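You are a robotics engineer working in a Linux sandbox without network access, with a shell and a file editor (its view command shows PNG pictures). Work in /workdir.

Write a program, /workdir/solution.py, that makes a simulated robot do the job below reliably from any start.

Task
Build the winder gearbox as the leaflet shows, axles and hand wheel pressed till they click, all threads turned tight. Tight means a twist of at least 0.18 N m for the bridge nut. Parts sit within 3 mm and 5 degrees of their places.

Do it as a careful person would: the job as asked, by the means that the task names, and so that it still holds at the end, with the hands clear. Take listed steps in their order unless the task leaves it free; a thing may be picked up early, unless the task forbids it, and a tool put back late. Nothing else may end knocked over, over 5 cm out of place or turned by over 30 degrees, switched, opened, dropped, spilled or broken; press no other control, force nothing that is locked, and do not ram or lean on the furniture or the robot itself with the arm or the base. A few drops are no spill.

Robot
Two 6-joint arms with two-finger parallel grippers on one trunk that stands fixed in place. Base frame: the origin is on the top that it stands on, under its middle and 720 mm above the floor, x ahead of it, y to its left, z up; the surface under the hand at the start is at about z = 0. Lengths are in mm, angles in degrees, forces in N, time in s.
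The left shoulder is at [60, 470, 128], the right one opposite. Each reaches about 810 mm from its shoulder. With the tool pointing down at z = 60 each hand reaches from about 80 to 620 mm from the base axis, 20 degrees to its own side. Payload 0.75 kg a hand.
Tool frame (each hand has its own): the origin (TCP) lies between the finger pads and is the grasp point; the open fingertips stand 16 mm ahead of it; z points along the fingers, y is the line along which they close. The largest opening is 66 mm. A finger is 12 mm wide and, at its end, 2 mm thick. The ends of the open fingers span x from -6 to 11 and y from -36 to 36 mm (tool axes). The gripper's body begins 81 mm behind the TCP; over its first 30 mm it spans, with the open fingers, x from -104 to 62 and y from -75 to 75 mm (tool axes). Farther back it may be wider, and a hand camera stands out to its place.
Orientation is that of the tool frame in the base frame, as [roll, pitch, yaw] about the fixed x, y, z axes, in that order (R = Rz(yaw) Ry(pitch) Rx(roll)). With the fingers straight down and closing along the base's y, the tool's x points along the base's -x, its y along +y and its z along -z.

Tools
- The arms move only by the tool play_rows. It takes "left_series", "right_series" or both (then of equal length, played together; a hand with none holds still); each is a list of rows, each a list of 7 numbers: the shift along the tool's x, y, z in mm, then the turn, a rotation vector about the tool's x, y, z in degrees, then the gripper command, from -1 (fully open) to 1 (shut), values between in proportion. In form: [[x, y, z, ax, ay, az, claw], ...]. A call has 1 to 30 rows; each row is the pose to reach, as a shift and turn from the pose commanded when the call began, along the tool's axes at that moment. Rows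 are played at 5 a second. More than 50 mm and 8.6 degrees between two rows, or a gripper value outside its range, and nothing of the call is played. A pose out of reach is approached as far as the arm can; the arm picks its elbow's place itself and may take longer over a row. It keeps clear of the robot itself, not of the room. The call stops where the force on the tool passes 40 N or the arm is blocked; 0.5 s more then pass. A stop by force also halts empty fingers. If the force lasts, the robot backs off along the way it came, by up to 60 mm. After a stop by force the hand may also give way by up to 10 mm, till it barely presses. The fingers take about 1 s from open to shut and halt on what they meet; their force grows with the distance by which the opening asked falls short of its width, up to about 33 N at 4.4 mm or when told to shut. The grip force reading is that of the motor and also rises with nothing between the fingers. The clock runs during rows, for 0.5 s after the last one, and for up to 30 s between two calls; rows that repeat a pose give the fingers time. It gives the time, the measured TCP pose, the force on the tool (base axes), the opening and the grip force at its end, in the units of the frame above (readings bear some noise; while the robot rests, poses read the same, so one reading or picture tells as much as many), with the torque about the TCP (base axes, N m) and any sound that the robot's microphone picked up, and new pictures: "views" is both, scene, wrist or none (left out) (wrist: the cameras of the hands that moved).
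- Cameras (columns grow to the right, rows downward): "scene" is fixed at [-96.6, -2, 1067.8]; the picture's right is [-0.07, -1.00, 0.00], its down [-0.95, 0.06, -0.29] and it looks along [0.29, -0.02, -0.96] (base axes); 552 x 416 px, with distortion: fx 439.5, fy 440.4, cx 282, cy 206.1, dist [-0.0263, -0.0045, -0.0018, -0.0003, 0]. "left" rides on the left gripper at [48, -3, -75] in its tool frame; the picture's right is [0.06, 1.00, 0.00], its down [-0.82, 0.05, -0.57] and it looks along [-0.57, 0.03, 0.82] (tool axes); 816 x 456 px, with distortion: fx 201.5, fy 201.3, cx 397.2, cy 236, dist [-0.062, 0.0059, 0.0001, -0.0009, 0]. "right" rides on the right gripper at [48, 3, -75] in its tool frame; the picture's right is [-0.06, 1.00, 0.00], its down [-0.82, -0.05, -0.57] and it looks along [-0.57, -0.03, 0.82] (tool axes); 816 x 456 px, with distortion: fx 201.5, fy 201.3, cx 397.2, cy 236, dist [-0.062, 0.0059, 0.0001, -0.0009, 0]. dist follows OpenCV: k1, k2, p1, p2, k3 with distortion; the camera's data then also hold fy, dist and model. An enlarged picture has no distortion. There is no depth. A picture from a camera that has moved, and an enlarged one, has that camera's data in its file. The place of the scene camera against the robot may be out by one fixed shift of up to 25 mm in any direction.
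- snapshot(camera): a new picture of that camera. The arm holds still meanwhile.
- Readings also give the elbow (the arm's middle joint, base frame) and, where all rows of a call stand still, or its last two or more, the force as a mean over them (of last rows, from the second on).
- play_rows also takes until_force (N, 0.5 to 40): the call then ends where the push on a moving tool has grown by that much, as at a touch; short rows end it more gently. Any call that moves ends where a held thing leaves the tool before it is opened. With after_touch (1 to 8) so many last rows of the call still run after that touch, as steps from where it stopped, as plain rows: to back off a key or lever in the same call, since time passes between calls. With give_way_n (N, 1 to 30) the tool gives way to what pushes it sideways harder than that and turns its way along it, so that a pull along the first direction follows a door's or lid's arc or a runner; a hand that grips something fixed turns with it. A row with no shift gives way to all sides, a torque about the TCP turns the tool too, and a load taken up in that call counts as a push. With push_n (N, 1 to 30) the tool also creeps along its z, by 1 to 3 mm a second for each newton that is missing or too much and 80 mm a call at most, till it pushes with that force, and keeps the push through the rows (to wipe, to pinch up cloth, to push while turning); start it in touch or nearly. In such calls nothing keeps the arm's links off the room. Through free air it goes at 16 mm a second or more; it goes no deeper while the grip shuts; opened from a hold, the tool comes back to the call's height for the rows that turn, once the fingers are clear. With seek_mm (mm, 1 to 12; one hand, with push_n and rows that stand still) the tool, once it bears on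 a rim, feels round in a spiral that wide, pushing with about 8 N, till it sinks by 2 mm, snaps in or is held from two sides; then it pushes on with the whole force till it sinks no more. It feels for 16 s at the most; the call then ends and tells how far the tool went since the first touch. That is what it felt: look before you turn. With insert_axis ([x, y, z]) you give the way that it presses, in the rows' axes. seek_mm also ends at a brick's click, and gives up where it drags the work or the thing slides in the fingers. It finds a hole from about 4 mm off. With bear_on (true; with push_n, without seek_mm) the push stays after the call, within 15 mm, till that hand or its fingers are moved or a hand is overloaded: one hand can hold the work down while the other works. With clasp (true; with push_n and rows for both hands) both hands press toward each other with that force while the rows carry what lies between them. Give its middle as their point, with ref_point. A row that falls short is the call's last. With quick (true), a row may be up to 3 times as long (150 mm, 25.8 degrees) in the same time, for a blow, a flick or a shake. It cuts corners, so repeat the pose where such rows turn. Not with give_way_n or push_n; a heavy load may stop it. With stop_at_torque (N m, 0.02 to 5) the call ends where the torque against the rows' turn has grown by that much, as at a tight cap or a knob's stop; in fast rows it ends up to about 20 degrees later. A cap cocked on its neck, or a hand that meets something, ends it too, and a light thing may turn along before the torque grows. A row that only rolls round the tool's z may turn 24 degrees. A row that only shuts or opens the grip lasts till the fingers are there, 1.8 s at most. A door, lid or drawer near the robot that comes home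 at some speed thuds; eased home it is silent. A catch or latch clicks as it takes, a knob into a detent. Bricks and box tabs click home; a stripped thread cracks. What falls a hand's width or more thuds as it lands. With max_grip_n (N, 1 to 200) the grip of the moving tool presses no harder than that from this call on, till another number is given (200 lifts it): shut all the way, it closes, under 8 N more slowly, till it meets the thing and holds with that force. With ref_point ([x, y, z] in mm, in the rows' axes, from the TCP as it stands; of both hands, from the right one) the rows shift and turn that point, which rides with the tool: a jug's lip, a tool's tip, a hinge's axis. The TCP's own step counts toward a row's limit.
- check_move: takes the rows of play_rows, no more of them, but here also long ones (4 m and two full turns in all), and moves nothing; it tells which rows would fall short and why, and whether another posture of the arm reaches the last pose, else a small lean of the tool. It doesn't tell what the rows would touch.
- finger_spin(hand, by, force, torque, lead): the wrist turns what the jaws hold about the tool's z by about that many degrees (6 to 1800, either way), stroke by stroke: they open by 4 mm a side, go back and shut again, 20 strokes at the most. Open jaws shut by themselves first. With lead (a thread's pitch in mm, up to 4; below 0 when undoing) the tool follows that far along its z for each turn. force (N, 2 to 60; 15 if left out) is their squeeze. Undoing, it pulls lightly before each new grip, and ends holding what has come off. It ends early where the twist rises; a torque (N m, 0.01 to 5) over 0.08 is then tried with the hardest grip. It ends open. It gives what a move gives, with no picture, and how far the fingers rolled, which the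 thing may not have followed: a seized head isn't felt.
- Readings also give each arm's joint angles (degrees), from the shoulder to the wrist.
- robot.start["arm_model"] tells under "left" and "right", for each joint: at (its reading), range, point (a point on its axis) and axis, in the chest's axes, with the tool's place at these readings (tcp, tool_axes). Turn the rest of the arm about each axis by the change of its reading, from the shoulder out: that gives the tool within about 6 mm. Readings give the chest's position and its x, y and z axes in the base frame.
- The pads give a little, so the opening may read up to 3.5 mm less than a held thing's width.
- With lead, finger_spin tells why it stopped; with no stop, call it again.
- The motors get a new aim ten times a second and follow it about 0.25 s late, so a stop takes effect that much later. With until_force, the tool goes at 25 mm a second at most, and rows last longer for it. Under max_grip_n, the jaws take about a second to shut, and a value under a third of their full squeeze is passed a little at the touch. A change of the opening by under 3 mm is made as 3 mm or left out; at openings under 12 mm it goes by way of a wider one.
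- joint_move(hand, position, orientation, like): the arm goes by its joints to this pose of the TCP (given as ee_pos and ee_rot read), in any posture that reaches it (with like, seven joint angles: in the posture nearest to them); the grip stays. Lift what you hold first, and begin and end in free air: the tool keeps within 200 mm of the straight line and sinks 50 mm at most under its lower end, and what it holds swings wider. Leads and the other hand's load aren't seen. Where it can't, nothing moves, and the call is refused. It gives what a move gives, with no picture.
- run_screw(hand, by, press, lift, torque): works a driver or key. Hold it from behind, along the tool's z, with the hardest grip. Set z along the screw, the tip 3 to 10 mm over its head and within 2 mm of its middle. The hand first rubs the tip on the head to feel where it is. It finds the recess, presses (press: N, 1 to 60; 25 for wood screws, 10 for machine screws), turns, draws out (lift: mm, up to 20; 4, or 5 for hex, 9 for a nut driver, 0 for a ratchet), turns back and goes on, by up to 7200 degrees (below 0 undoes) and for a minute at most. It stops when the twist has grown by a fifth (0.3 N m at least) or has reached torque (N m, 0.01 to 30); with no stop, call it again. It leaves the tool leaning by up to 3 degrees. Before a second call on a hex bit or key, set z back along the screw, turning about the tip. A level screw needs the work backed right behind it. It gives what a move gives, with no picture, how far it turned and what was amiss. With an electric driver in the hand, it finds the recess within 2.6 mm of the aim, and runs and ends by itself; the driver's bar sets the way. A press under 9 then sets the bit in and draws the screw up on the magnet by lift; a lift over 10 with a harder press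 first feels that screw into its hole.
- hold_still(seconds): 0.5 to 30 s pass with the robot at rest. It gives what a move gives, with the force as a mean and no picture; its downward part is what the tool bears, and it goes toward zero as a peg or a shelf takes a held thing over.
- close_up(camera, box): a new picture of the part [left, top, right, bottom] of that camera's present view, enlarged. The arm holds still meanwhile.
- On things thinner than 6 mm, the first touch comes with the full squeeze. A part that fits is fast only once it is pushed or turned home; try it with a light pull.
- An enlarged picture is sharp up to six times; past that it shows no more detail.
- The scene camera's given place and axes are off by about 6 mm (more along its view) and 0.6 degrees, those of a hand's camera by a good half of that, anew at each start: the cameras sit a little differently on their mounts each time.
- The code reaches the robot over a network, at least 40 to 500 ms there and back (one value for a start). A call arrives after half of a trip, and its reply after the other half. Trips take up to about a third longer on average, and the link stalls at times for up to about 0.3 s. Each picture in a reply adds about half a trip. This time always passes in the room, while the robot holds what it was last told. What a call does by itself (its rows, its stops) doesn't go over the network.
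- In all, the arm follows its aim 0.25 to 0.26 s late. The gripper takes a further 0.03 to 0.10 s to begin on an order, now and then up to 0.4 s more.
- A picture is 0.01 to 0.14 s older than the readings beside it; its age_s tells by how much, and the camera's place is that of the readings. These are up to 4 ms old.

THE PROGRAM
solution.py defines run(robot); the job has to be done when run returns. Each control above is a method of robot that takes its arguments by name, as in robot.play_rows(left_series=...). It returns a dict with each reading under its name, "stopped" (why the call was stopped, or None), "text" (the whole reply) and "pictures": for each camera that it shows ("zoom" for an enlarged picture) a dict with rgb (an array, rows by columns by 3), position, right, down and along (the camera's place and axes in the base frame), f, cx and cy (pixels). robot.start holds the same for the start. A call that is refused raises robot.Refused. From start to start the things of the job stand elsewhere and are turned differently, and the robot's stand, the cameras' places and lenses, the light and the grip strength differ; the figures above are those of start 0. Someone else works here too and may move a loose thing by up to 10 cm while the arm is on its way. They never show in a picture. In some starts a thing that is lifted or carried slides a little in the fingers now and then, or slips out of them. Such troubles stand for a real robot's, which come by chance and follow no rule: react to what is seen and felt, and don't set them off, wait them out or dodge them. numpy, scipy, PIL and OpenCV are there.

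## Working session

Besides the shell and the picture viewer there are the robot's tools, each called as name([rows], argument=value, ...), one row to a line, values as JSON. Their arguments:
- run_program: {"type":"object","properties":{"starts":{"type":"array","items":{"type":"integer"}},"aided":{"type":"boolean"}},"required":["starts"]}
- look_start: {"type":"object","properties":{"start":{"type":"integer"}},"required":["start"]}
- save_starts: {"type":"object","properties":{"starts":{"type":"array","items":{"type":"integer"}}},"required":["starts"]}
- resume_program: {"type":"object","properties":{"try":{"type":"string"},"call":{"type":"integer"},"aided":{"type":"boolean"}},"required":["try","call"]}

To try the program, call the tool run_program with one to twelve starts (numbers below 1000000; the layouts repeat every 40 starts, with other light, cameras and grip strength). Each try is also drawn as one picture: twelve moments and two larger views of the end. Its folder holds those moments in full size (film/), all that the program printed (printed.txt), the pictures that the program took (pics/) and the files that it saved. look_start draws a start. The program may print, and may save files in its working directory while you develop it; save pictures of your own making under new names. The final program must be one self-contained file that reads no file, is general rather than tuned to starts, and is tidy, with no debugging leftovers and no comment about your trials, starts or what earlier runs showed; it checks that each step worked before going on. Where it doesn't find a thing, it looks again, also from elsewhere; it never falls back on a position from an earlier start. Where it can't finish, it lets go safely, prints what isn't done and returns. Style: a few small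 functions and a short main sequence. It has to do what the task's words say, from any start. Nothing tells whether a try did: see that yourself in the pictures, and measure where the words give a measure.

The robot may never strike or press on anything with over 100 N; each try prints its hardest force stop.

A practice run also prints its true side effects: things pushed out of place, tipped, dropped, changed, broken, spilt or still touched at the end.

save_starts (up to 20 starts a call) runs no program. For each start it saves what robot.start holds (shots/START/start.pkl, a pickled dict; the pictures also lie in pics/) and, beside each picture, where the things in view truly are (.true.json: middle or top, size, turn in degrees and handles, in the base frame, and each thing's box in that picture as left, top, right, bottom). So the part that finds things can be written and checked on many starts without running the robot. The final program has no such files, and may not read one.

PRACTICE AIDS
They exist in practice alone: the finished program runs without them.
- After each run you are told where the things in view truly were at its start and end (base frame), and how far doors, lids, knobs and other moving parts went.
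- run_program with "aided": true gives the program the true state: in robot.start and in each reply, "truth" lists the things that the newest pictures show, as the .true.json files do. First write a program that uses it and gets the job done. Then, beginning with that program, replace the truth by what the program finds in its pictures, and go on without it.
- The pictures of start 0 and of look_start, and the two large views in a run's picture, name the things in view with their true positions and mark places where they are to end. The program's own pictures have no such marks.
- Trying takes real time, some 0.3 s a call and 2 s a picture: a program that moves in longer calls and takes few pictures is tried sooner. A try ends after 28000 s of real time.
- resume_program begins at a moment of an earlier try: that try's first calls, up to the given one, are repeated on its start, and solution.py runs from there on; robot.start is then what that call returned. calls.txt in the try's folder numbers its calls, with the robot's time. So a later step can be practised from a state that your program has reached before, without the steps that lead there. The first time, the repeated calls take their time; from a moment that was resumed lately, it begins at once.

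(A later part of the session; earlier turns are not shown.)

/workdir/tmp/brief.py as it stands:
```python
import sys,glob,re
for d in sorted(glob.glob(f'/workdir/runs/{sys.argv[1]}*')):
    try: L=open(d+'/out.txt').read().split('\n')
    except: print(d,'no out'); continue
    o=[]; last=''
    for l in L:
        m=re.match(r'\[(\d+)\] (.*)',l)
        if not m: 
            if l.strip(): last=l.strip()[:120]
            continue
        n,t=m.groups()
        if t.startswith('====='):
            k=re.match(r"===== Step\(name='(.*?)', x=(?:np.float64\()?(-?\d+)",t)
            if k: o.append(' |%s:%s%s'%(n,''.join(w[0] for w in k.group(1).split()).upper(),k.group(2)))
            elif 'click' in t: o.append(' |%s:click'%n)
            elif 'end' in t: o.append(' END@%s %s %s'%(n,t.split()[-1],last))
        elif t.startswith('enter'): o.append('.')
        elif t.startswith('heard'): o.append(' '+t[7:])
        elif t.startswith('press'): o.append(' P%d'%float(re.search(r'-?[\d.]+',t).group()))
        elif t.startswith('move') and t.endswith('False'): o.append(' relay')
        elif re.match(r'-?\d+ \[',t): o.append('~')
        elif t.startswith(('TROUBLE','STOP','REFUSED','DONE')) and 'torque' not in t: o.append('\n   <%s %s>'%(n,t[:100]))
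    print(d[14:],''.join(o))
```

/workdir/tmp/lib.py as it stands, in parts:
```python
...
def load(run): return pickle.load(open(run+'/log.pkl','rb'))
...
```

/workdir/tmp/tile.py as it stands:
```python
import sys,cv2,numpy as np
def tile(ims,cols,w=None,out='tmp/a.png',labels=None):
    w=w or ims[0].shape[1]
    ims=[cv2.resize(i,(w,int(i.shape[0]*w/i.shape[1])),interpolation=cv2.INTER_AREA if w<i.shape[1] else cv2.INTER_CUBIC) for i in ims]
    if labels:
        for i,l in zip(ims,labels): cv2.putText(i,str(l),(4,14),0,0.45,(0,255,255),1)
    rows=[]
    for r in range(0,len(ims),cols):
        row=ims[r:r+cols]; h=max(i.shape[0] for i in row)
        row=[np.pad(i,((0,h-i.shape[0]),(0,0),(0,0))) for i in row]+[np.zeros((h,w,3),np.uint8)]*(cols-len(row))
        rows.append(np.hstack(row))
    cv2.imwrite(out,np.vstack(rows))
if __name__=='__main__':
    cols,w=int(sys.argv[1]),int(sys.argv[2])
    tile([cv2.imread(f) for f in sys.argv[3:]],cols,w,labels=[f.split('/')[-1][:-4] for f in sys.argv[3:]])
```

```bash
cd /workdir && python3 tmp/brief.py 088 2>&1 | cut -c1-400 | head -80; cat tmp/t129.py; cat tmp/t43.py
```

```text
088_start12  |73:A72. snap |99:A36. snap |120:A0. snap |151:A-36. snap |177:A-72.. snap |217:SS0. |237:MS36 pop. |257:click P36 snap |268:LS72. pop |289:click P72 snap |302:IG-72 relay. |351:DG-36 pop. pop |377:click P-36 snap P0 P36 P72
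   <447 TROUBLE loose> |447:DG0. |473:DG36 pop. |494:click P36 snap |502:OG72 pop. pop |530:click P72 snap P36 snap |563:P-115. |588:P115
   <597 TROUBLE the left arm does not reach> |623:P115. |652:B0. pop |672:click P0 P36 P-36 pop P-36 P72
   <776 TROUBLE loose> |776:click P0 P36 P-36 P72
   <853 TROUBLE loose> |853:N-115. |928:N115.
   <1006 STOP stopped in row 3 (left hand): the held thing left the tool; the commanded pose is now the measu>
   <1010 TROUBLE the bed is not where it was>
   <1040 TROUBLE the nut is not where it was>
   <1070 TROUBLE the nut is not where it was>
   <1102 TROUBLE the nut is not where it was> |1146:HW-72 relay
   <1152 TROUBLE the hand wheel is not where it was> |1179:HW-72 relay
   <1210 TROUBLE the bed is not where it was>
   <1222 TROUBLE undone ['fitting the hand wheel', 'clicking every axle and the hand wheel home']> END@1222 2298.20 
088_start16  |71:A72. snap |99:A36. snap |127:A0. snap |152:A-36. snap |179:A-72. snap |207:SS0 pop. |229:click P0 snap |246:MS36. pop |271:click P36 snap |282:LS72 relay pop. |330:click P72 snap |345:IG-72 relay.
   <392 TROUBLE the input gear is not on its seat> |417:IG-72
   <417 TROUBLE the input gear is not to be seen> |443:IG-72
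   <443 TROUBLE the input gear is not to be seen> |469:IG-72
   <469 TROUBLE the input gear is not to be seen> |495:IG-72
   <495 TROUBLE the input gear is not to be seen> |521:IG-72
   <521 TROUBLE the input gear is not to be seen> |547:IG-72
   <547 TROUBLE the input gear is not to be seen>
   <552 TROUBLE undone ['fitting the input gear', 'fitting the double gear']> END@552 1187.10 
088_start22  |84:A72. snap |109:A36. snap |132:A0. snap |155:A-36. snap |175:A-72. snap |202:SS0. |229:MS36 pop. |249:click P36 snap |258:LS72 pop. |278:click P72 snap |293:IG-72 relay. |335:DG-36 relay pop. pop |382:click P-36 snap P0 P36 pop snap P36 pop P36 snap P72
   <486 TROUBLE loose> |486:DG0. |511:DG36
   <511 TROUBLE the double gear is not to be seen> |543:DG36 pop. |563:click P36 snap |574:OG72 pop. |597:click P72 snap |610:P-115. |635:P115. |657:B0..........
   <777 TROUBLE the bridge does not go on> |811:B0..........
   <928 TROUBLE the bridge does not go on> |962:B0..........
   <1088 TROUBLE the bridge does not go on> |1122:B0..........
   <1237 TROUBLE the bridge does not go on> |1271:B0..........
   <1349 TROUBLE the bridge does not go on> |1383:B0..........
   <1492 TROUBLE the bridge does not go on>
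   <1505 TROUBLE undone ['fitting the bridge', 'fitting the nut']> END@1505 2618.60 
088_start27  |71:A72. snap |99:A36. snap |124:A0. snap |150:A-36. snap |176:A-72. snap |205:SS0. |225:MS36 pop. |244:click P36 snap |256:LS72 pop. |282:click P72 snap |295:IG-72 relay. |335:DG-36 pop. |356:click P-36 snap |369:DG0. |390:DG36. pop |410:click P36 snap |422:OG72 pop. |443:click P72 snap |454:P-115. |475:P115. |503:B0. |522:N-115. |592:N115 relay. |681:HW-72 relay |722:click P-72 snap
   <741 DONE> END@741 1597.10 
088_start28  |114:A72 relay.. snap |159:A36. snap |192:A0. snap |217:A-36. snap |242:A-72. snap |265:SS0. |291:MS36
   <291 TROUBLE the medium spacer is not to be seen> |326:MS36 pop. |347:click P36 snap |363:LS72 relay pop. |405:click P72 snap |415:IG-72. |441:DG-36 pop. snap pop |472:click P-36 snap |483:DG0. |505:DG36 pop. |532:click P36 snap |550:OG72 pop. |570:click P72 snap |580:P-115. |601:P115. |624:B0. |653:N-115. |735:N115 relay. |824:HW-72 relay |869:click P-72 snap
   <889 DONE> END@889 1764.50 
088_start30  |72:A72. snap |92:A36. snap |115:A0. snap |143:A-36. snap |176:A-72. snap |201:SS0. |228:MS36. pop |248:click P36 snap |259:LS72 relay pop. |303:click P72 snap |313:IG-72 relay. |352:DG-36 pop. |379:click P-36 snap |394:DG0. |418:DG36 pop. |440:click P36 snap |450:OG72 pop. |471:click P72 snap |485:P-115. |514:P115 relay. |554:B0. |573:N-115. |645:N115 relay. |736:HW-72 relay |781:cli
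   <800 DONE> END@800 1573.20 
088_start31  |71:A72. snap |97:A36. snap |126:A0. snap |151:A-36. snap |178:A-72. snap |208:SS0 pop. |234:click P0 snap |247:MS36 pop. |268:click P36 snap |281:LS72 relay pop. |329:click P72 snap |339:IG-72 relay. |383:DG-36 pop. |407:click P-36 snap |424:DG0 pop. |445:click P0 snap |460:DG36 pop. |479:click P36 snap |493:OG72 pop. |512:click P72 snap |523:P-115. |544:P115 relay. |590:B0. |611:N-1
   <859 DONE> END@859 1777.40 
088_start32  |107:A-72..........
   <245 TROUBLE the axle does not go on> |259:A-72. snap |276:A-36. snap |303:A0. snap |334:A36. snap |361:A72.. snap |390:SS0
   <390 TROUBLE the short spacer is not to be seen> |433:SS0. |454:MS36 pop. |477:click P36 snap |487:LS72. |506:IG-72. |528:DG-36 pop. |549:click P-36 snap |560:DG0. |582:DG36 relay pop. snap |621:OG72 relay pop. |661:click P72 snap |672:P-115. |695:P115. |722:B0. |747:N-115 relay. |844:N115. |925:HW-72 |959:click P-72 snap
   <988 DONE> END@988 2033.80 
exec(open('/workdir/tmp/t43.py').read())
import re,glob,sys
for r in sorted(sum((glob.glob('runs/%s*'%a) for a in sys.argv[1:]),[])):
    out=open(r+'/out.txt').read().split('\n')
    for v in views(r[5:],lambda d:d['who']=='enter') if False else [v for v in views(r[5:]) if v.who=='enter']:
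        b=scene(v); part=[t for t in b.things if t.name=='input gear'][0]
        hand=part.base.T; res=[]
        for dz in range(-1,9):
            best=-1
            for turn in part.shape.turns:
                T=part.T@shift(0,0,dz)@spin(2,turn)
                e=v.outline([Thing(part.name,T)])
                best=max(best,match(v,e,np.array([(x,y,0) for x in (-.4,0,.4) for y in (-.3,0,.3)])@hand[:3,:3].T,0.4).max())
            res.append(best)
        print(r[5:],v.n,np.array(res),[l for l in out if l.startswith('[%d] held'%v.n) or l.startswith('[%d] enter'%(v.n-1))])
exec(open('/workdir/tmp/off.py').read())
_views=views
for f in ('d_arm','e_cal','f_plan','g_find','h_job'): exec(open(f'/workdir/src/{f}.py').read())
exec(open('/workdir/src/dev.py').read().split('_fit, _look')[0])
views=_views
class R: start={}
def bench_of(v): return restore(Bench(R),v.state)

class Hand:
    def __init__(s,T): s.T=T
def scene(v):
    b=bench_of(v)
    for t in b.things:
        if isinstance(t.base,Arm): t.base=Hand(v.fingers.T)
    return b
```

```bash
cd /workdir && ls runs/088_start32 | grep -v '^[ms][0-9]' ; cat runs/088_start32/printed.txt | tail -30 | cut -c1-600; sed -n 1,140p runs/088_start32/out.txt | grep -v "fit\|centre\|  bed" | cut -c1-200
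```

```text
calls.txt
film
film.png
gl.pkl
log.pkl
out.txt
pics
printed.txt
solution.py
views.pkl
Setback: the axle does not go on
Setback: the short spacer is not to be seen
The gearbox is built.
[5] rings [72.7, -72.7]
[8] rings [72.7, -72.7]
[10] rings [72.7, -72.7]
[13] rings [72.7]
[15] rings [-72.7, 72.7]
[18] rings [72.7, -72.7]
[23] rings [-72.7, 72.7]
[25] rings [-72.7]
[28] rings [72.7, -72.7]
[30] rings [-72.7, 72.7]
[33] rings [72.7, -72.7]
[33] calibrated [0.98 0.89 0.94 0.93 0.93 0.93 0.91 0.91 0.92 0.97] [-0.39  0.39  0.17  0.66 -1.71  0.42] [-0.8  -0.03  0.26  0.47  0.76 -1.07] [235.65  47.21   0.     0.     0.   101.63]
[58] found rack 0.29 [408.09 261.95   0.  ] -90.40
[58] found bridge 0.71 [399.31 -11.31  12.  ] -90.30
[58] found double gear 0.47 [ 222.5  -274.44    0.  ] 22.50
[58] found double gear 0.44 [ 241.04 -450.69    0.  ] 3.75
[58] found double gear 0.38 [ 319.88 -132.46    0.  ] 11.25
[58] found output gear 0.45 [ 370.65 -384.75    0.  ] 7.50
[58] found hand wheel 0.50 [ 388.05 -454.8     0.  ] 0.00
[58] found input gear 0.42 [ 363.05 -239.95    0.  ] 7.50
[58] found pillar 0.59 [331. 178.   0.] 0.00
[58] found pillar 0.57 [351.32 268.93   0.  ] 0.00
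[58] found nut 0.57 [395.05 459.33   0.  ] 15.00
[58] found nut 0.56 [141.04 304.83   0.  ] 0.00
[58] found long spacer 0.61 [343.27 423.22   0.  ] 0.00
[65] confirm [344.05 422.45  -3.3 ]
[65] found medium spacer 0.65 [352.03 -24.4    0.  ] 0.00
[72] confirm [352.56 -25.02  -0.37]
[72] found short spacer 0.55 [356.63 131.11   0.  ] 0.00
[72] found short spacer 0.46 [235.83 348.61   0.  ] 0.00
[78] confirm [236.05 348.65 -11.16]
[78] found short spacer 0.40 [231.38 345.07   0.  ] 0.00
[82] confirm [235.86 348.45 -10.39]
[82] found short spacer 0.39 [235.39 354.49   0.  ] 0.00
[86] confirm [236.63 348.57 -12.11]
[86] found short spacer 0.35 [237.3  343.08   0.  ] 0.00
[90] confirm [236.48 348.4  -11.16]
[90] found short spacer 0.33 [231.73 340.86   0.  ] 0.00
[94] confirm [236.39 348.6  -11.34]
[94] found short spacer 0.27 [236.63 410.91   0.  ] 0.00
[98] confirm [237.05 412.76 -12.38]
[98] found short spacer 0.23 [317.89 661.19   0.  ] 0.00
[101] found short spacer 0.21 [236.09 415.89   0.  ] 0.00
[105] confirm [236.59 412.78 -10.97]
[105] found short spacer 0.19 [317.89 717.39   0.  ] 0.00
[107] ===== Step(name='axle', x=-72.7, z=6.0, entry=16.0) t 277.90
[107] move axle [407.56 185.95   6.  ] 3.17 left (-8, 45, 225) True
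[110] unhindered 6 0
[115] gripped 4.50 [ 1.54  0.84 24.87]
[117] ===== held t 302.10
[121] held 0.41 0.37 [-0.07  3.06 -0.01] [3.51 0.07 2.13]
[123] enter [ 0.29 -0.68  8.11 -0.35  0.55] F [-0.8, 0.7, 7.2] w 4.50
[124] coax [ 0.54 -0.52  8.12 -0.28  0.48] F [3.2, -6.2, 11.6] w 4.50
[125] coax [ 0.49 -0.57  8.07 -0.2   0.13] F [-1.5, 3.6, 6.3] w 4.50
[127] coax [ 0.45 -0.72  8.11 -0.13 -0.08] F [3.3, -8.6, 10.8] w 4.50
[128] coax [ 0.7  -0.56  8.14 -0.05 -0.29] F [-1.5, 5.6, 6.8] w 4.50
[130] held 0.28 0.32 [ 0.07 -0.11  0.01] [0.17 0.08 0.03]
[136] enter [ 1.5  -0.26  8.31 -0.56  0.09] F [-4.4, 9.6, 2.8] w 4.50
[137] coax [ 1.77 -0.2   8.34 -0.48 -0.12] F [-4.2, 9.4, 4.2] w 4.50
[138] coax [ 1.82 -0.14  8.27 -0.41 -0.33] F [-1.3, 2.3, 7.0] w 4.50
[140] coax [ 1.17 -0.8   8.24 -0.48 -0.12] F [-1.8, 3.1, 7.8] w 4.50
[141] coax [ 1.32 -0.75  8.07 -0.41 -0.33] F [-3.0, 5.7, 4.5] w 4.50
[143] held 0.21 0.24 [ 0.05 -0.07  0.01] [0.16 0.02 0.03]
[147] enter [-0.51  0.96  7.99  0.02  0.47] F [-4.4, 8.3, 5.5] w 4.50
[148] coax [-0.4   1.07  7.99  0.02  0.47] F [0.5, 0.6, 8.0] w 4.50
[149] coax [-0.2   1.08  8.04  0.03  0.19] F [-4.4, 8.7, 5.2] w 4.50
[151] coax [0.1  1.18 8.23 0.03 0.19] F [3.7, -10.7, 10.7] w 4.50
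[152] coax [ 0.12  1.29  8.18  0.17 -0.1 ] F [-3.5, 5.7, 4.4] w 4.50
[154] held 0.25 0.25 [ 0.07 -0.02  0.01] [ 0.02 -0.07  0.  ]
[162] enter [ 1.04 -0.86  8.08  0.65  0.44] F [-2.1, 3.3, 6.0] w 4.50
[163] coax [ 1.15 -0.76  8.04  0.8   0.02] F [4.0, -7.3, 9.9] w 4.50
[164] coax [ 1.2  -0.81  8.06  0.87 -0.05] F [3.9, -8.3, 10.5] w 4.50
[166] coax [ 1.   -0.91  8.06  0.87 -0.05] F [3.1, -7.9, 9.4] w 4.50
[167] coax [ 1.2  -0.81  7.98  0.87 -0.19] F [3.1, -7.3, 10.0] w 4.50
[169] held 0.28 0.30 [-0.02 -0.06 -0.  ] [3.71 0.05 1.03]
```

View /workdir/runs/088_start32/film.png

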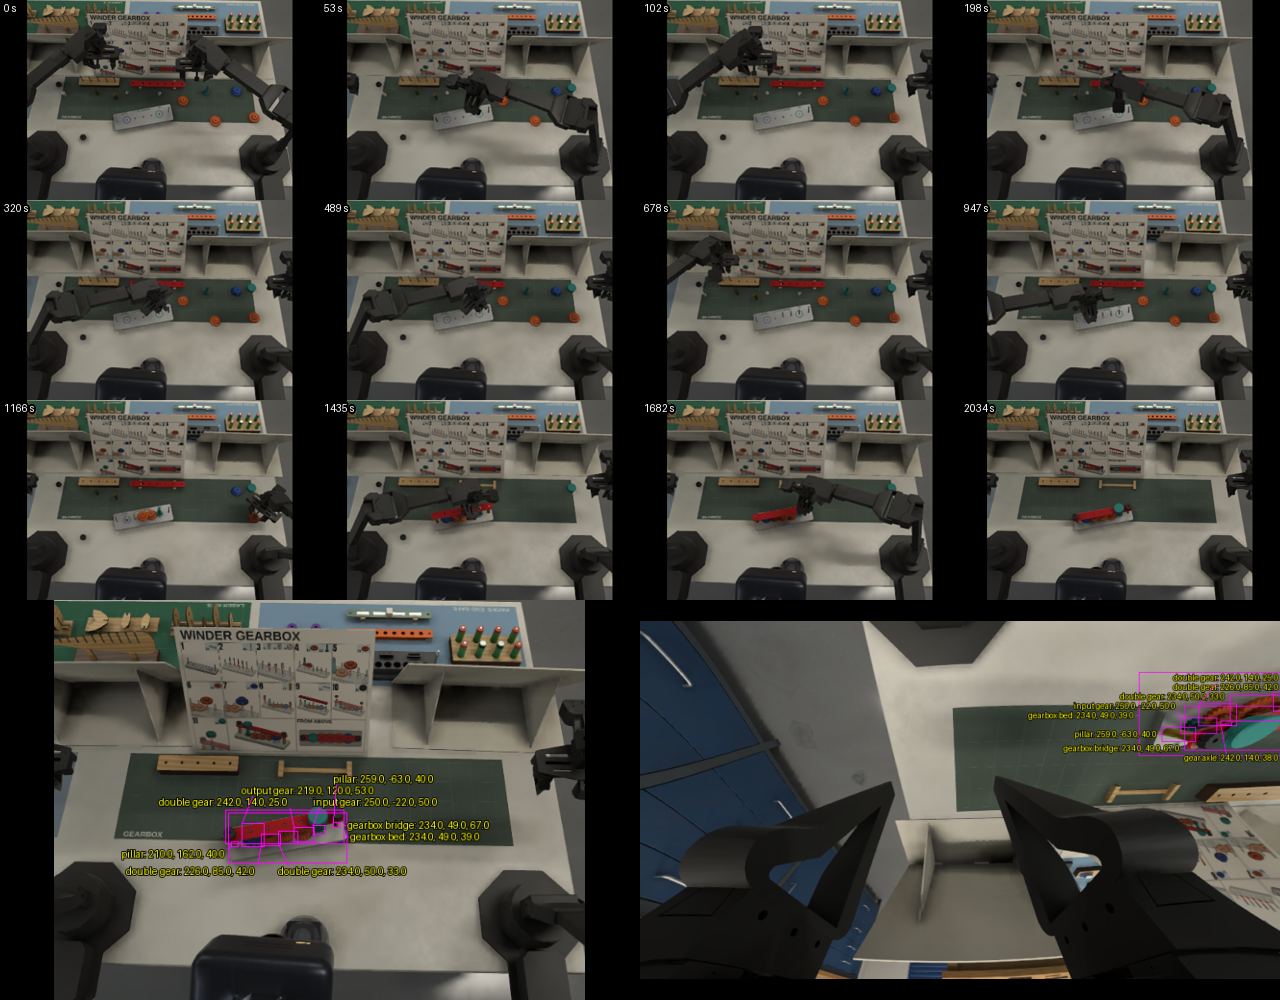

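```bash
cd /workdir && ls runs/088_start32/film runs/088_start32/pics | head -30; ls runs/088_start32/m1[0-9][0-9]_*; ls shots | head -50; cat tmp/off.py; cat tmp/show.py
```

```text
runs/088_start32/film:
00_0s.png
01_53s.png
02_102s.png
03_198s.png
04_320s.png
05_489s.png
06_678s.png
07_947s.png
08_1166s.png
09_1435s.png
10_1682s.png
11_2034s.png

runs/088_start32/pics:
000_left.json
000_left.png
000_right.json
000_right.png
000_scene.json
000_scene.png
006_zoom.json
006_zoom.png
009_zoom.json
009_zoom.png
010_zoom.json
010_zoom.png
013_zoom.json
013_zoom.png
017_zoom.json
runs/088_start32/m101_settle.jpg
runs/088_start32/m103_settle.jpg
runs/088_start32/m105_settle.jpg
runs/088_start32/m107_settle.jpg
runs/088_start32/m111_settle.jpg
runs/088_start32/m113_settle.jpg
runs/088_start32/m121_held.jpg
runs/088_start32/m121_see_bed.jpg
runs/088_start32/m121_see_held.jpg
runs/088_start32/m130_held.jpg
runs/088_start32/m130_see_bed.jpg
runs/088_start32/m130_see_held.jpg
runs/088_start32/m143_held.jpg
runs/088_start32/m143_see_bed.jpg
runs/088_start32/m143_see_held.jpg
runs/088_start32/m154_held.jpg
runs/088_start32/m154_see_bed.jpg
runs/088_start32/m154_see_held.jpg
runs/088_start32/m169_held.jpg
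runs/088_start32/m169_see_bed.jpg
runs/088_start32/m169_see_held.jpg
runs/088_start32/m186_held.jpg
runs/088_start32/m186_see_bed.jpg
runs/088_start32/m186_see_held.jpg
0
1
10
11
12
13
14
15
16
17
18
19
2
20
21
22
23
24
25
26
27
28
29
3
30
31
32
33
34
35
36
37
38
39
4
5
6
7
8
9
import sys,pickle,glob,time
for f in ('a_math','b_shapes','c_vision'): exec(open(f'/workdir/src/{f}.py').read())
sys.path.insert(0,'/workdir/tmp'); from tile import tile
np.set_printoptions(suppress=True, linewidth=200, precision=2)
def ee(r,n): return pose(r[n+'_ee_pos'],Rotation.from_euler('xyz',r[n+'_ee_rot'],degrees=True).as_rotvec(degrees=True))
def setfault(v,fault):
    v.tool=tool_at(v.q+fault[:6],v.side); v.T=v.tool@twist(fault[6:])@MOUNT[v.side]; v.fingers=Thing('fingers',v.tool,shape=Fingers(v.width))
def zooms(run,faults=None):
    L=pickle.load(open(f'/workdir/runs/{run}/log.pkl','rb')); out=[]
    for i,(n,k,r) in enumerate(L):
        if n=='close_up' and k['camera']!='scene':
            nm=k['camera']; side=1 if nm=='left' else -1
            v=View(r['pictures']['zoom'],None,None); v.side=side; v.i=i; v.q=joints_for(ee(last,nm),side); v.width=last[nm+'_gripper_width']; v.truth=r.get('truth')
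            setfault(v,faults[side] if faults else np.zeros(12)); out.append(v)
        elif 'left_ee_pos' in r: last=r
    return out
def draw(v,pts,col=(0,0,255),im=None,gamma=.7):
    if im is None: im=(255*((v.rgb[...,::-1]-8)/255)**gamma).astype(np.uint8).copy()
    for u in v.pixels(pts[:,:3]): cv2.circle(im,(int(u[0]*8),int(u[1]*8)),7,col,-1,cv2.LINE_AA,3)
    return im
TRUTH=pickle.load(open('/workdir/tmp/allt.pkl','rb'))
def views(run):
    V=pickle.load(open(f'/workdir/runs/{run}/views.pkl','rb')); F=sorted(glob.glob(f'/workdir/runs/{run}/pics/*zoom*.png'),key=lambda f:int(f.split('/')[-1].split('_')[0]))[-len(V):]; out=[]
    for d,f in zip(V,F):
        v=View(dict(rgb=cv2.imread(f)[...,::-1],f=d['f'][0],fy=d['f'][1],cx=d['centre'][0],cy=d['centre'][1]),d['T'],Thing('fingers',d['tool'],shape=Fingers(d['width'])))
        v.__dict__.update({k:d[k] for k in ('n','who','side','q','state','truth','tool')}); v.file=f; yield v
import pickle,sys,re
run,a,b,side,names=sys.argv[1],int(sys.argv[2]),int(sys.argv[3]),sys.argv[4],sys.argv[5].split(',')
L=pickle.load(open(f'/workdir/runs/{run}/log.pkl','rb'))
base=int(re.findall(r'\[(\d+)\] ===== end',open(f'/workdir/runs/{run}/out.txt').read())[0])-len(L)+1
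for i in range(a,b+1):
    n,k,r=L[i-base]
    rows=k.get(side+'_series')
    print(i,n[:5],len(rows) if rows else '',r.get('time'),r.get(side+'_ee_pos'),r.get(side+'_ee_rot'),'w',r.get(side+'_gripper_width'),r.get(side+'_ft_force'),r.get(side+'_moment'),[l[:60] for l in r['text'].split('\n') if l.startswith(('heard','stopped'))] or '',[(t['name'][-6:],t['centre'],t['tilt']) for t in r.get('truth') or [] if any(x in t['name'] for x in names)] or '')
```

```bash
cd /workdir && grep -n "=====\|move\|confirm\|found\|TROUBLE" runs/088_start32/out.txt | sed -n 30,90p | cut -c1-170; python3 tmp/tile.py 2 1400 runs/088_start32/film/05_489s.png runs/088_start32/film/06_678s.png runs/088_start32/film/07_947s.png runs/088_start32/film/08_1166s.png
```

```text
60:[98] found short spacer 0.23 [317.89 661.19   0.  ] 0.00
62:[101] found short spacer 0.21 [236.09 415.89   0.  ] 0.00
65:[105] confirm [236.59 412.78 -10.97]
66:[105] found short spacer 0.19 [317.89 717.39   0.  ] 0.00
68:[107] ===== Step(name='axle', x=-72.7, z=6.0, entry=16.0) t 277.90
69:[107] move axle [407.56 185.95   6.  ] 3.17 left (-8, 45, 225) True
76:[117] ===== held t 302.10
214:[245] TROUBLE the axle does not go on
215:[259] ===== Step(name='axle', x=-72.7, z=6.0, entry=16.0) t 525.80
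216:[259] ===== held t 525.80
234:[276] ===== Step(name='axle', x=-36.35, z=6.0, entry=16.0) t 557.00
235:[276] move axle [408.42 224.78   4.37] 3.15 left (0, 0, 105) True
242:[286] ===== held t 583.70
262:[303] ===== Step(name='axle', x=0.0, z=6.0, entry=16.0) t 613.60
263:[303] move axle [408.16 264.71   3.79] 3.27 left (0, 0, 105) True
270:[313] ===== held t 634.30
293:[334] ===== Step(name='axle', x=36.35, z=6.0, entry=16.0) t 669.20
294:[334] move axle [408.54 301.65   3.7 ] 3.39 left (0, 0, 105) True
301:[344] ===== held t 690.60
321:[361] ===== Step(name='axle', x=72.7, z=6.0, entry=16.0) t 719.80
322:[361] move axle [409.05 339.53   3.73] 2.16 left (0, 0, 105) True
329:[371] ===== held t 739.70
353:[390] ===== Step(name='short spacer', x=0, z=16, entry=70) t 774.90
354:[390] TROUBLE the short spacer is not to be seen
355:[415] found rack 0.65 [406.83 262.39   0.  ] -90.30
356:[415] found bridge 0.67 [400.67 -13.52  12.  ] -90.60
357:[415] found double gear 0.44 [ 222.68 -274.4     0.  ] 22.50
358:[415] found double gear 0.42 [ 240.28 -450.63    0.  ] 3.75
359:[415] found double gear 0.34 [ 318.88 -132.8     0.  ] 11.25
360:[415] found output gear 0.39 [ 371.13 -384.84    0.  ] 7.50
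361:[415] found hand wheel 0.37 [ 388.21 -457.43    0.  ] 0.00
362:[415] found input gear 0.47 [ 363.53 -240.74    0.  ] 7.50
363:[415] found pillar 0.41 [330.43 177.72   0.  ] 0.00
364:[415] found pillar 0.31 [351.77 269.18   0.  ] 0.00
365:[415] found nut 0.62 [142.18 304.94   0.  ] 0.00
366:[415] found nut 0.52 [396.22 457.5    0.  ] 15.00
367:[415] found long spacer 0.64 [343.68 423.68   0.  ] 0.00
370:[421] confirm [344.66 422.83  -2.49]
371:[421] found medium spacer 0.61 [351.54 -24.75   0.  ] 0.00
374:[427] confirm [352.32 -24.34  -0.92]
375:[427] found short spacer 0.55 [358.72 127.44   0.  ] 0.00
378:[433] confirm [358.78 129.38  -2.57]
379:[433] ===== Step(name='short spacer', x=0, z=16, entry=70) t 888.30
380:[433] move short spacer [358.78 129.38  -2.57] 0.08 left (0, 135, 105) True
385:[442] ===== held t 900.70
398:[454] ===== Step(name='medium spacer', x=36.35, z=16, entry=70) t 920.70
399:[454] move medium spacer [352.32 -24.34  -0.92] 2.38 left (8, 120, 105) True
404:[463] ===== held t 934.40
420:[477] ===== click t 956.80
432:[487] ===== Step(name='long spacer', x=72.7, z=16, entry=70) t 973.30
433:[487] move long spacer [344.66 422.83  -2.49] 0.02 left (0, 180, 105) True
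438:[496] ===== held t 987.20
450:[506] ===== Step(name='input gear', x=-72.7, z=16, entry=70) t 1005.00
451:[506] move input gear [ 363.53 -240.74    0.  ] 0.01 right (0, 225, 240) True
456:[517] ===== held t 1025.00
469:[528] ===== Step(name='double gear', x=-36.35, z=16, entry=70) t 1044.20
470:[528] move double gear [ 222.68 -274.4     0.  ] 0.04 right (0, 225, 270) True
475:[537] ===== held t 1060.10
492:[549] ===== click t 1084.10
506:[560] ===== Step(name='double gear', x=0, z=25, entry=70) t 1103.60
507:[560] move double gear [ 318.88 -132.8     0.  ] 1.36 right (0, 225, 270) True
```

View /workdir/tmp/a.png

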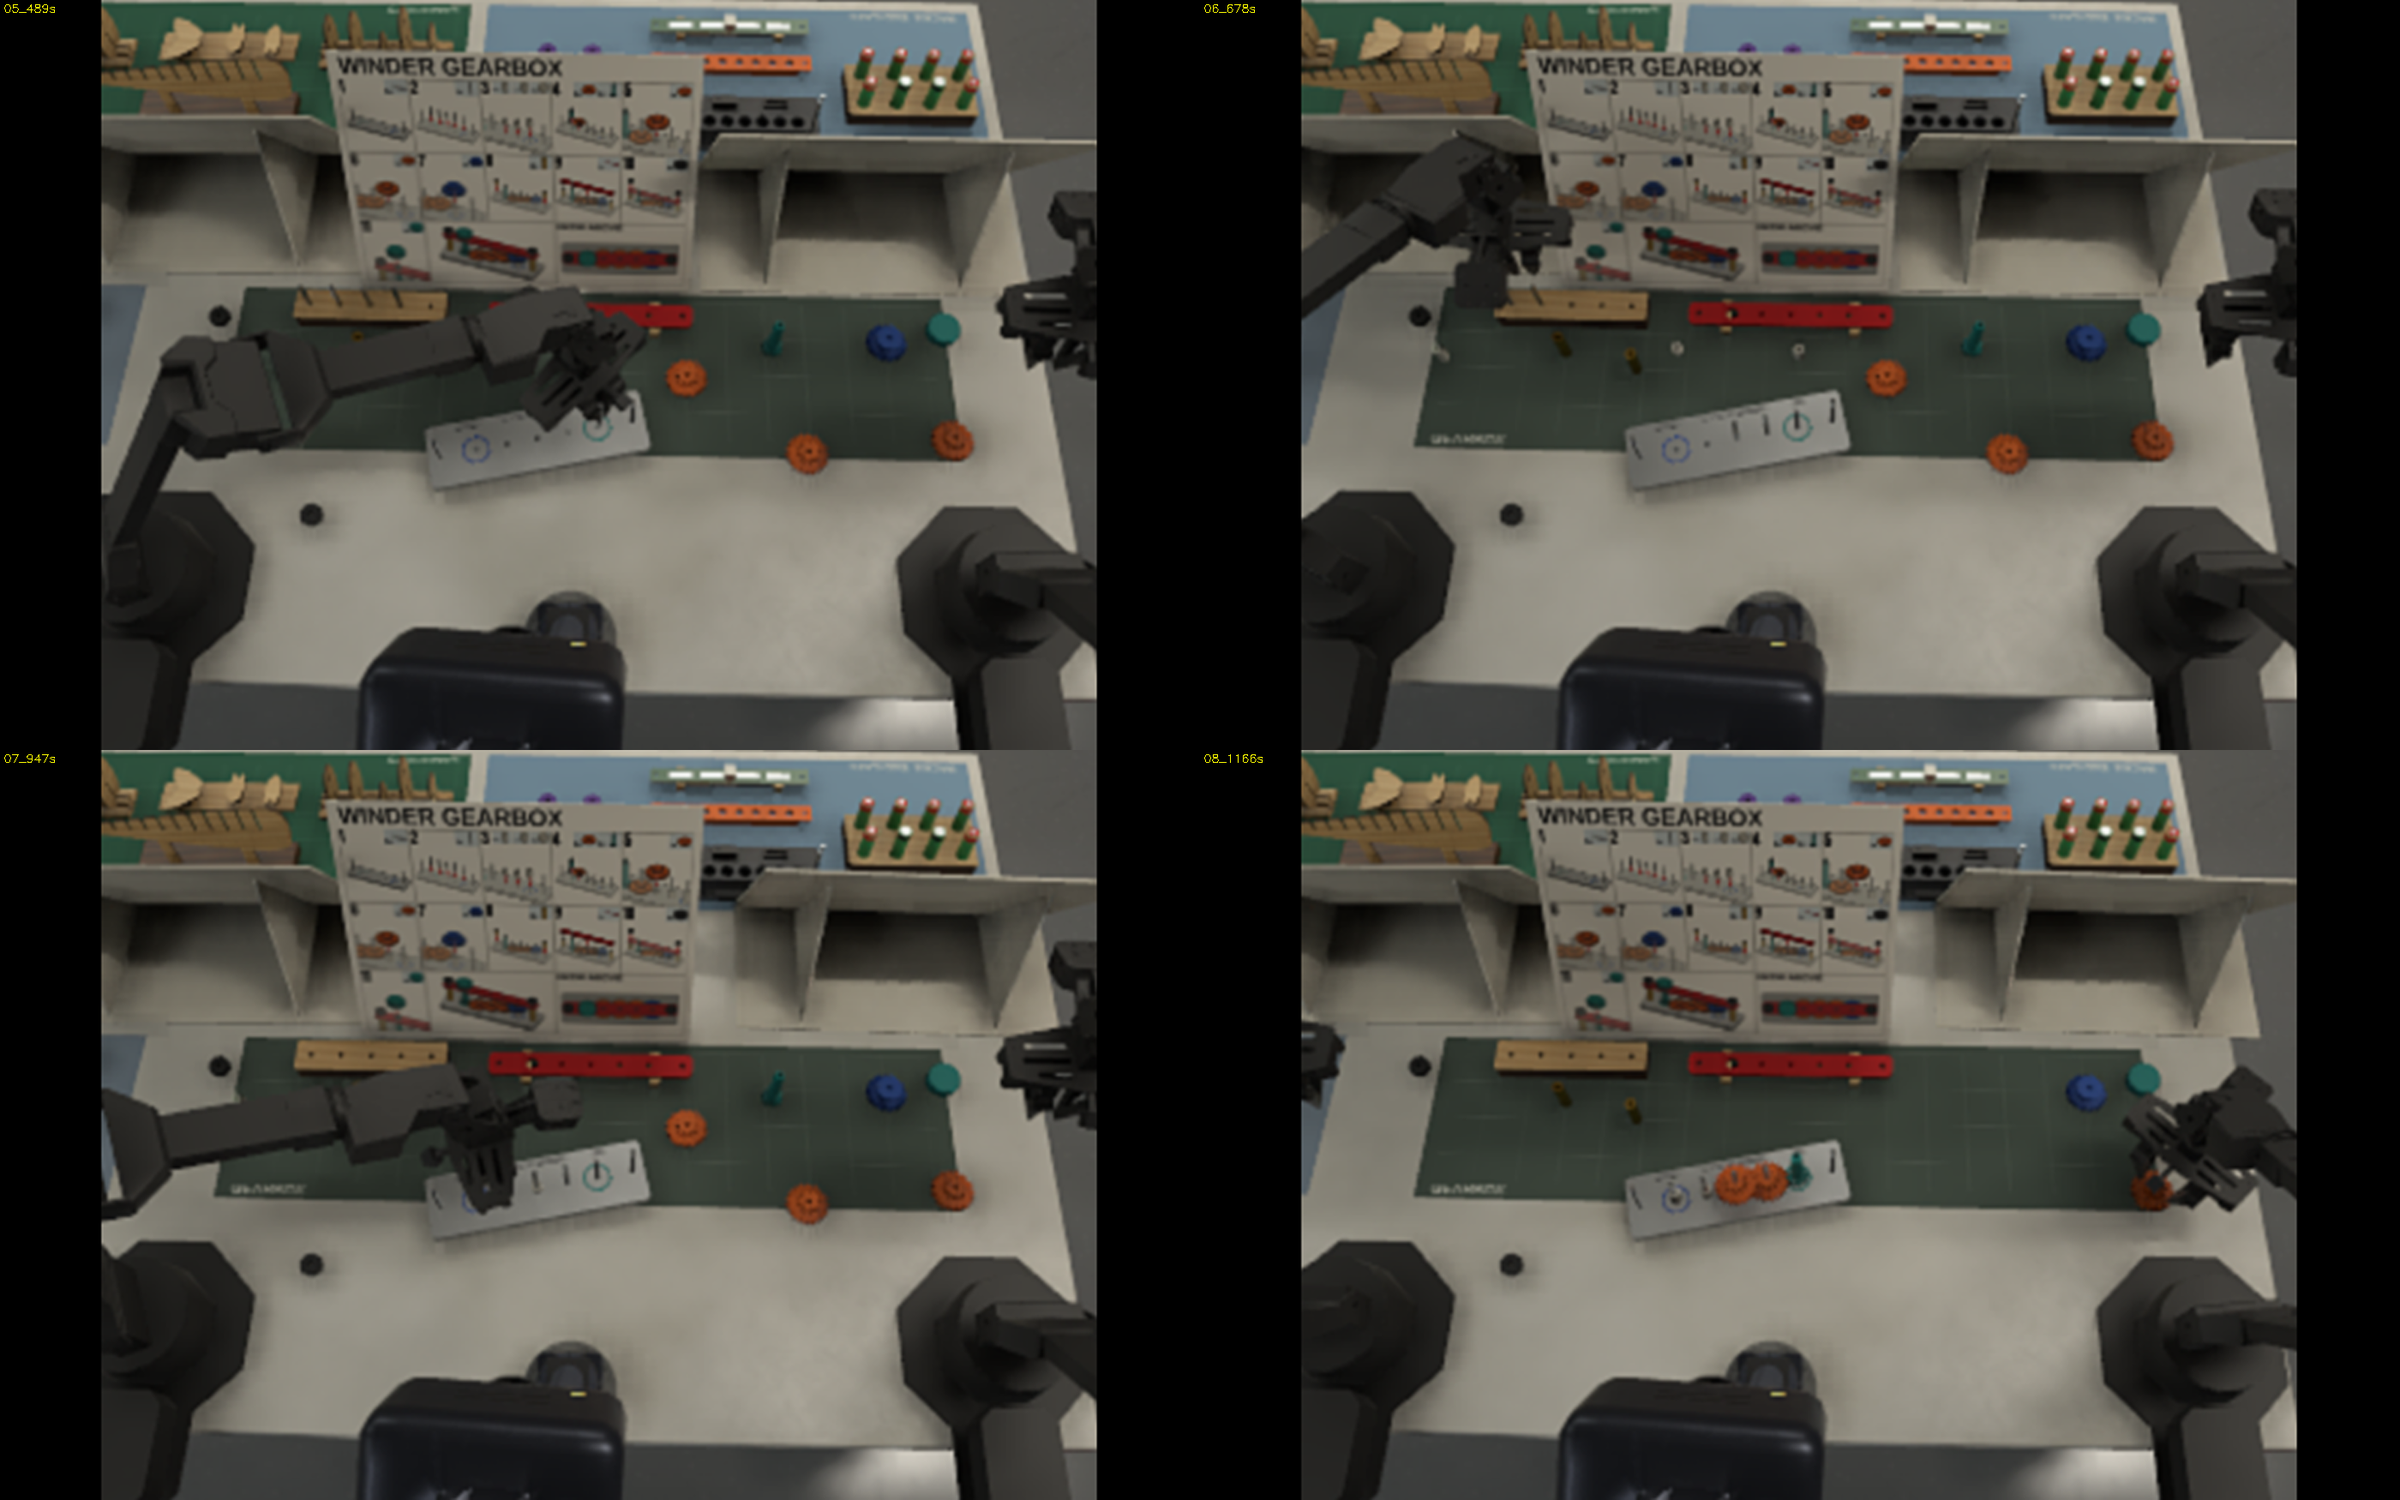

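```bash
cd /workdir && python3 tmp/show.py 088_start32 388 436 right leaflet | cut -c1-260; python3 - <<'EOF'
import pickle
T=pickle.load(open('/workdir/tmp/allt.pkl','rb'))
print(type(T)); t=T[32]; 
print([ (x['name'],x['centre'],x['size'],x['yaw']) for x in (t if isinstance(t,list) else t.values())])
EOF
```

```text
388 play_  772.3 [253.1, -469.9, 232.1] [-179.0, 1.3, 179.7] w 66.0 [0.1, -0.2, -0.2] [-0.01, -0.02, -0.02]  
389 play_  774.9 [253.1, -469.9, 232.1] [-179.0, 1.3, 179.7] w 66.0 [-0.3, 0.3, -0.3] [-0.06, 0.02, 0.0]  
390 close  None None None w None None None  
391 play_  777.8 [253.1, -469.9, 232.1] [-179.0, 1.3, 179.7] w 66.0 [0.0, 0.2, 0.2] [0.0, 0.0, 0.0]  
392 play_  779.1 [253.1, -469.9, 232.1] [-179.0, 1.3, 179.7] w 66.0 [0.4, -0.2, 0.3] [0.01, -0.01, 0.01]  
393 play_ 2 780.2 [253.1, -469.9, 232.1] [-179.0, 1.3, 179.7] w 66.0 [-0.9, -0.6, -0.6] [0.01, -0.02, -0.03]  
394 play_  783.4 [253.1, -469.9, 232.1] [-179.0, 1.3, 179.7] w 66.0 [-0.8, 0.6, 0.5] [0.0, 0.01, -0.01]  
395 close  None None None w None None None  
396 play_  786.8 [253.1, -469.9, 232.1] [-179.0, 1.3, 179.7] w 66.0 [0.1, -0.1, 0.3] [0.01, 0.0, 0.0]  
397 close  None None None w None None None  
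398 play_  790.1 [253.1, -469.9, 232.1] [-179.0, 1.3, 179.7] w 66.0 [0.5, -0.5, -0.3] [0.01, -0.02, 0.0]  
399 close  None None None w None None None  
400 play_  794.2 [253.1, -469.9, 232.1] [-179.0, 1.3, 179.7] w 66.0 [0.1, -0.2, 0.3] [0.01, 0.01, -0.01]  
401 close  None None None w None None None  
402 play_  798.3 [253.1, -469.9, 232.1] [-179.0, 1.3, 179.7] w 66.0 [0.8, 0.6, -0.2] [0.02, 0.02, 0.02]  
403 close  None None None w None None None  
404 play_  800.5 [253.1, -469.9, 232.1] [-179.0, 1.3, 179.7] w 66.0 [-0.1, 0.1, 0.9] [-0.02, -0.02, 0.03]  
405 joint  801.5 [252.5, -470.0, 232.2] [-179.0, 1.2, 179.7] w 66.0 [0.4, 0.1, -2.1] [-0.04, -0.04, 0.02]  
406 play_ 24 807.0 [316.0, -92.8, 273.7] [179.3, 0.4, 154.9] w 66.0 [-8.6, -12.4, -8.6] [0.16, -0.07, 0.13]  
407 close  None None None w None None None  
408 play_ 12 810.5 [123.4, -70.8, 270.1] [179.3, -0.2, 154.5] w 66.0 [2.1, 12.6, 5.6] [-0.12, 0.04, 0.11]  
409 close  None None None w None None None  
410 play_ 11 813.8 [134.4, -230.1, 274.4] [178.8, -0.2, 154.6] w 66.0 [0.7, 7.5, 4.0] [0.11, -0.11, -0.16]  
411 close  None None None w None None None  
412 play_ 15 817.9 [320.3, -273.5, 273.0] [179.5, 0.6, 154.7] w 66.0 [-7.1, -3.4, -6.4] [-0.01, -0.15, -0.14]  
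413 close  None None None w None None None  
414 play_ 15 821.9 [303.0, -471.3, 272.8] [-179.6, 1.3, 154.7] w 66.0 [6.8, 1.9, 5.0] [0.07, -0.07, -0.13]  
415 close  None None None w None None None  
416 play_ 5 854.0 [254.4, -470.6, 233.1] [-179.1, 1.5, 179.1] w 66.0 [5.6, -0.4, 4.8] [-0.07, 0.13, -0.14]  
417 joint  854.9 [254.1, -470.5, 232.7] [-179.1, 1.5, 179.2] w 66.0 [2.0, 0.4, 3.1] [0.02, -0.04, -0.08]  
418 play_  857.6 [253.7, -470.3, 232.6] [-179.1, 1.4, 179.2] w 66.0 [2.1, -0.4, 2.0] [0.02, -0.04, -0.08]  
419 close  None None None w None None None  
420 play_  860.7 [253.5, -470.2, 232.3] [-179.1, 1.4, 179.2] w 66.0 [2.3, -0.9, 2.2] [0.02, -0.02, -0.06]  
421 close  None None None w None None None  
422 play_  865.3 [253.3, -470.1, 232.1] [-179.1, 1.3, 179.3] w 66.0 [1.9, -0.7, 1.2] [0.01, -0.02, -0.01]  
423 joint  866.2 [252.8, -470.5, 232.8] [-179.1, 1.5, 179.3] w 66.0 [1.6, 0.2, -0.4] [0.03, 0.08, 0.0]  
424 play_ 23 871.5 [351.2, -16.1, 120.3] [-178.9, 1.1, -121.1] w 25.4 [-9.5, -16.0, -4.2] [0.16, -0.01, -0.11]  
425 close  None None None w None None None  
426 play_ 8 874.3 [422.3, -79.8, 119.3] [-178.6, 0.8, -121.2] w 25.4 [11.5, 12.4, 1.1] [-0.08, 0.11, -0.1]  
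427 close  None None None w None None None  
428 play_ 16 880.2 [253.5, -468.1, 232.9] [-179.0, 1.4, -179.5] w 25.4 [4.9, 0.0, 4.8] [0.03, -0.09, 0.16]  
429 joint  881.1 [252.8, -468.7, 232.8] [-179.0, 1.3, -179.6] w 25.4 [4.6, 0.9, 2.7] [0.01, -0.13, 0.07]  
430 play_  885.5 [252.4, -468.9, 232.4] [-179.0, 1.2, -179.7] w 25.4 [4.1, 1.2, 2.9] [0.01, -0.1, 0.12]  
431 close  None None None w None None None  
432 play_  888.3 [252.2, -468.8, 232.4] [-179.0, 1.2, -179.7] w 25.4 [2.1, 1.8, 1.8] [0.01, -0.11, 0.05]  
433 close  None None None w None None None  
434 play_  891.2 [251.9, -468.9, 232.7] [-179.0, 1.4, -179.7] w 25.4 [4.0, 0.8, 4.1] [0.01, 0.13, 0.06]  
435 check  None None None w None None None  
436 close  None None None w None None None  
<class 'dict'>
[('gearbox bed', [234.0, 49.0, 39.0], [260.0, 76.0, 78.0], 102.0), ('short spacer', [356.0, 131.0, 4.0], [13.0, 13.0, 9.0], 24.0), ('medium spacer', [352.0, -22.0, 9.0], [13.0, 13.0, 18.0], -34.0), ('long spacer', [340.0, 423.0, 13.0], [13.0, 13.0, 27.0], 130.0), ('input gear', [365.0, -238.0, 34.0], [27.0, 27.0, 67.0], -160.0), ('double gear', [320.0, -130.0, 9.0], [51.0, 51.0, 17.0], -4.0), ('double gear', [244.0, -449.0, 9.0], [51.0, 51.0, 17.0], -71.0), ('double gear', [224.0, -273.0, 9.0], [51.0, 51.0, 17.0], 8.0), ('output gear', [374.0, -382.0, 10.0], [51.0, 51.0, 20.0], -143.0), ('pillar', [349.0, 270.0, 24.0], [13.0, 13.0, 48.0], 37.0), ('pillar', [328.0, 179.0, 24.0], [13.0, 13.0, 48.0], -69.0), ('gearbox bridge', [400.0, -10.0, 15.0], [256.0, 30.0, 6.0], -90.0), ('gear axle', [405.0, 341.0, 38.0], [6.0, 6.0, 64.0], -90.0), ('gear axle', [405.0, 303.0, 38.0], [6.0, 6.0, 64.0], -90.0), ('gear axle', [405.0, 265.0, 38.0], [6.0, 6.0, 64.0], -90.0), ('gear axle', [405.0, 227.0, 38.0], [6.0, 6.0, 64.0], -90.0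)]
```

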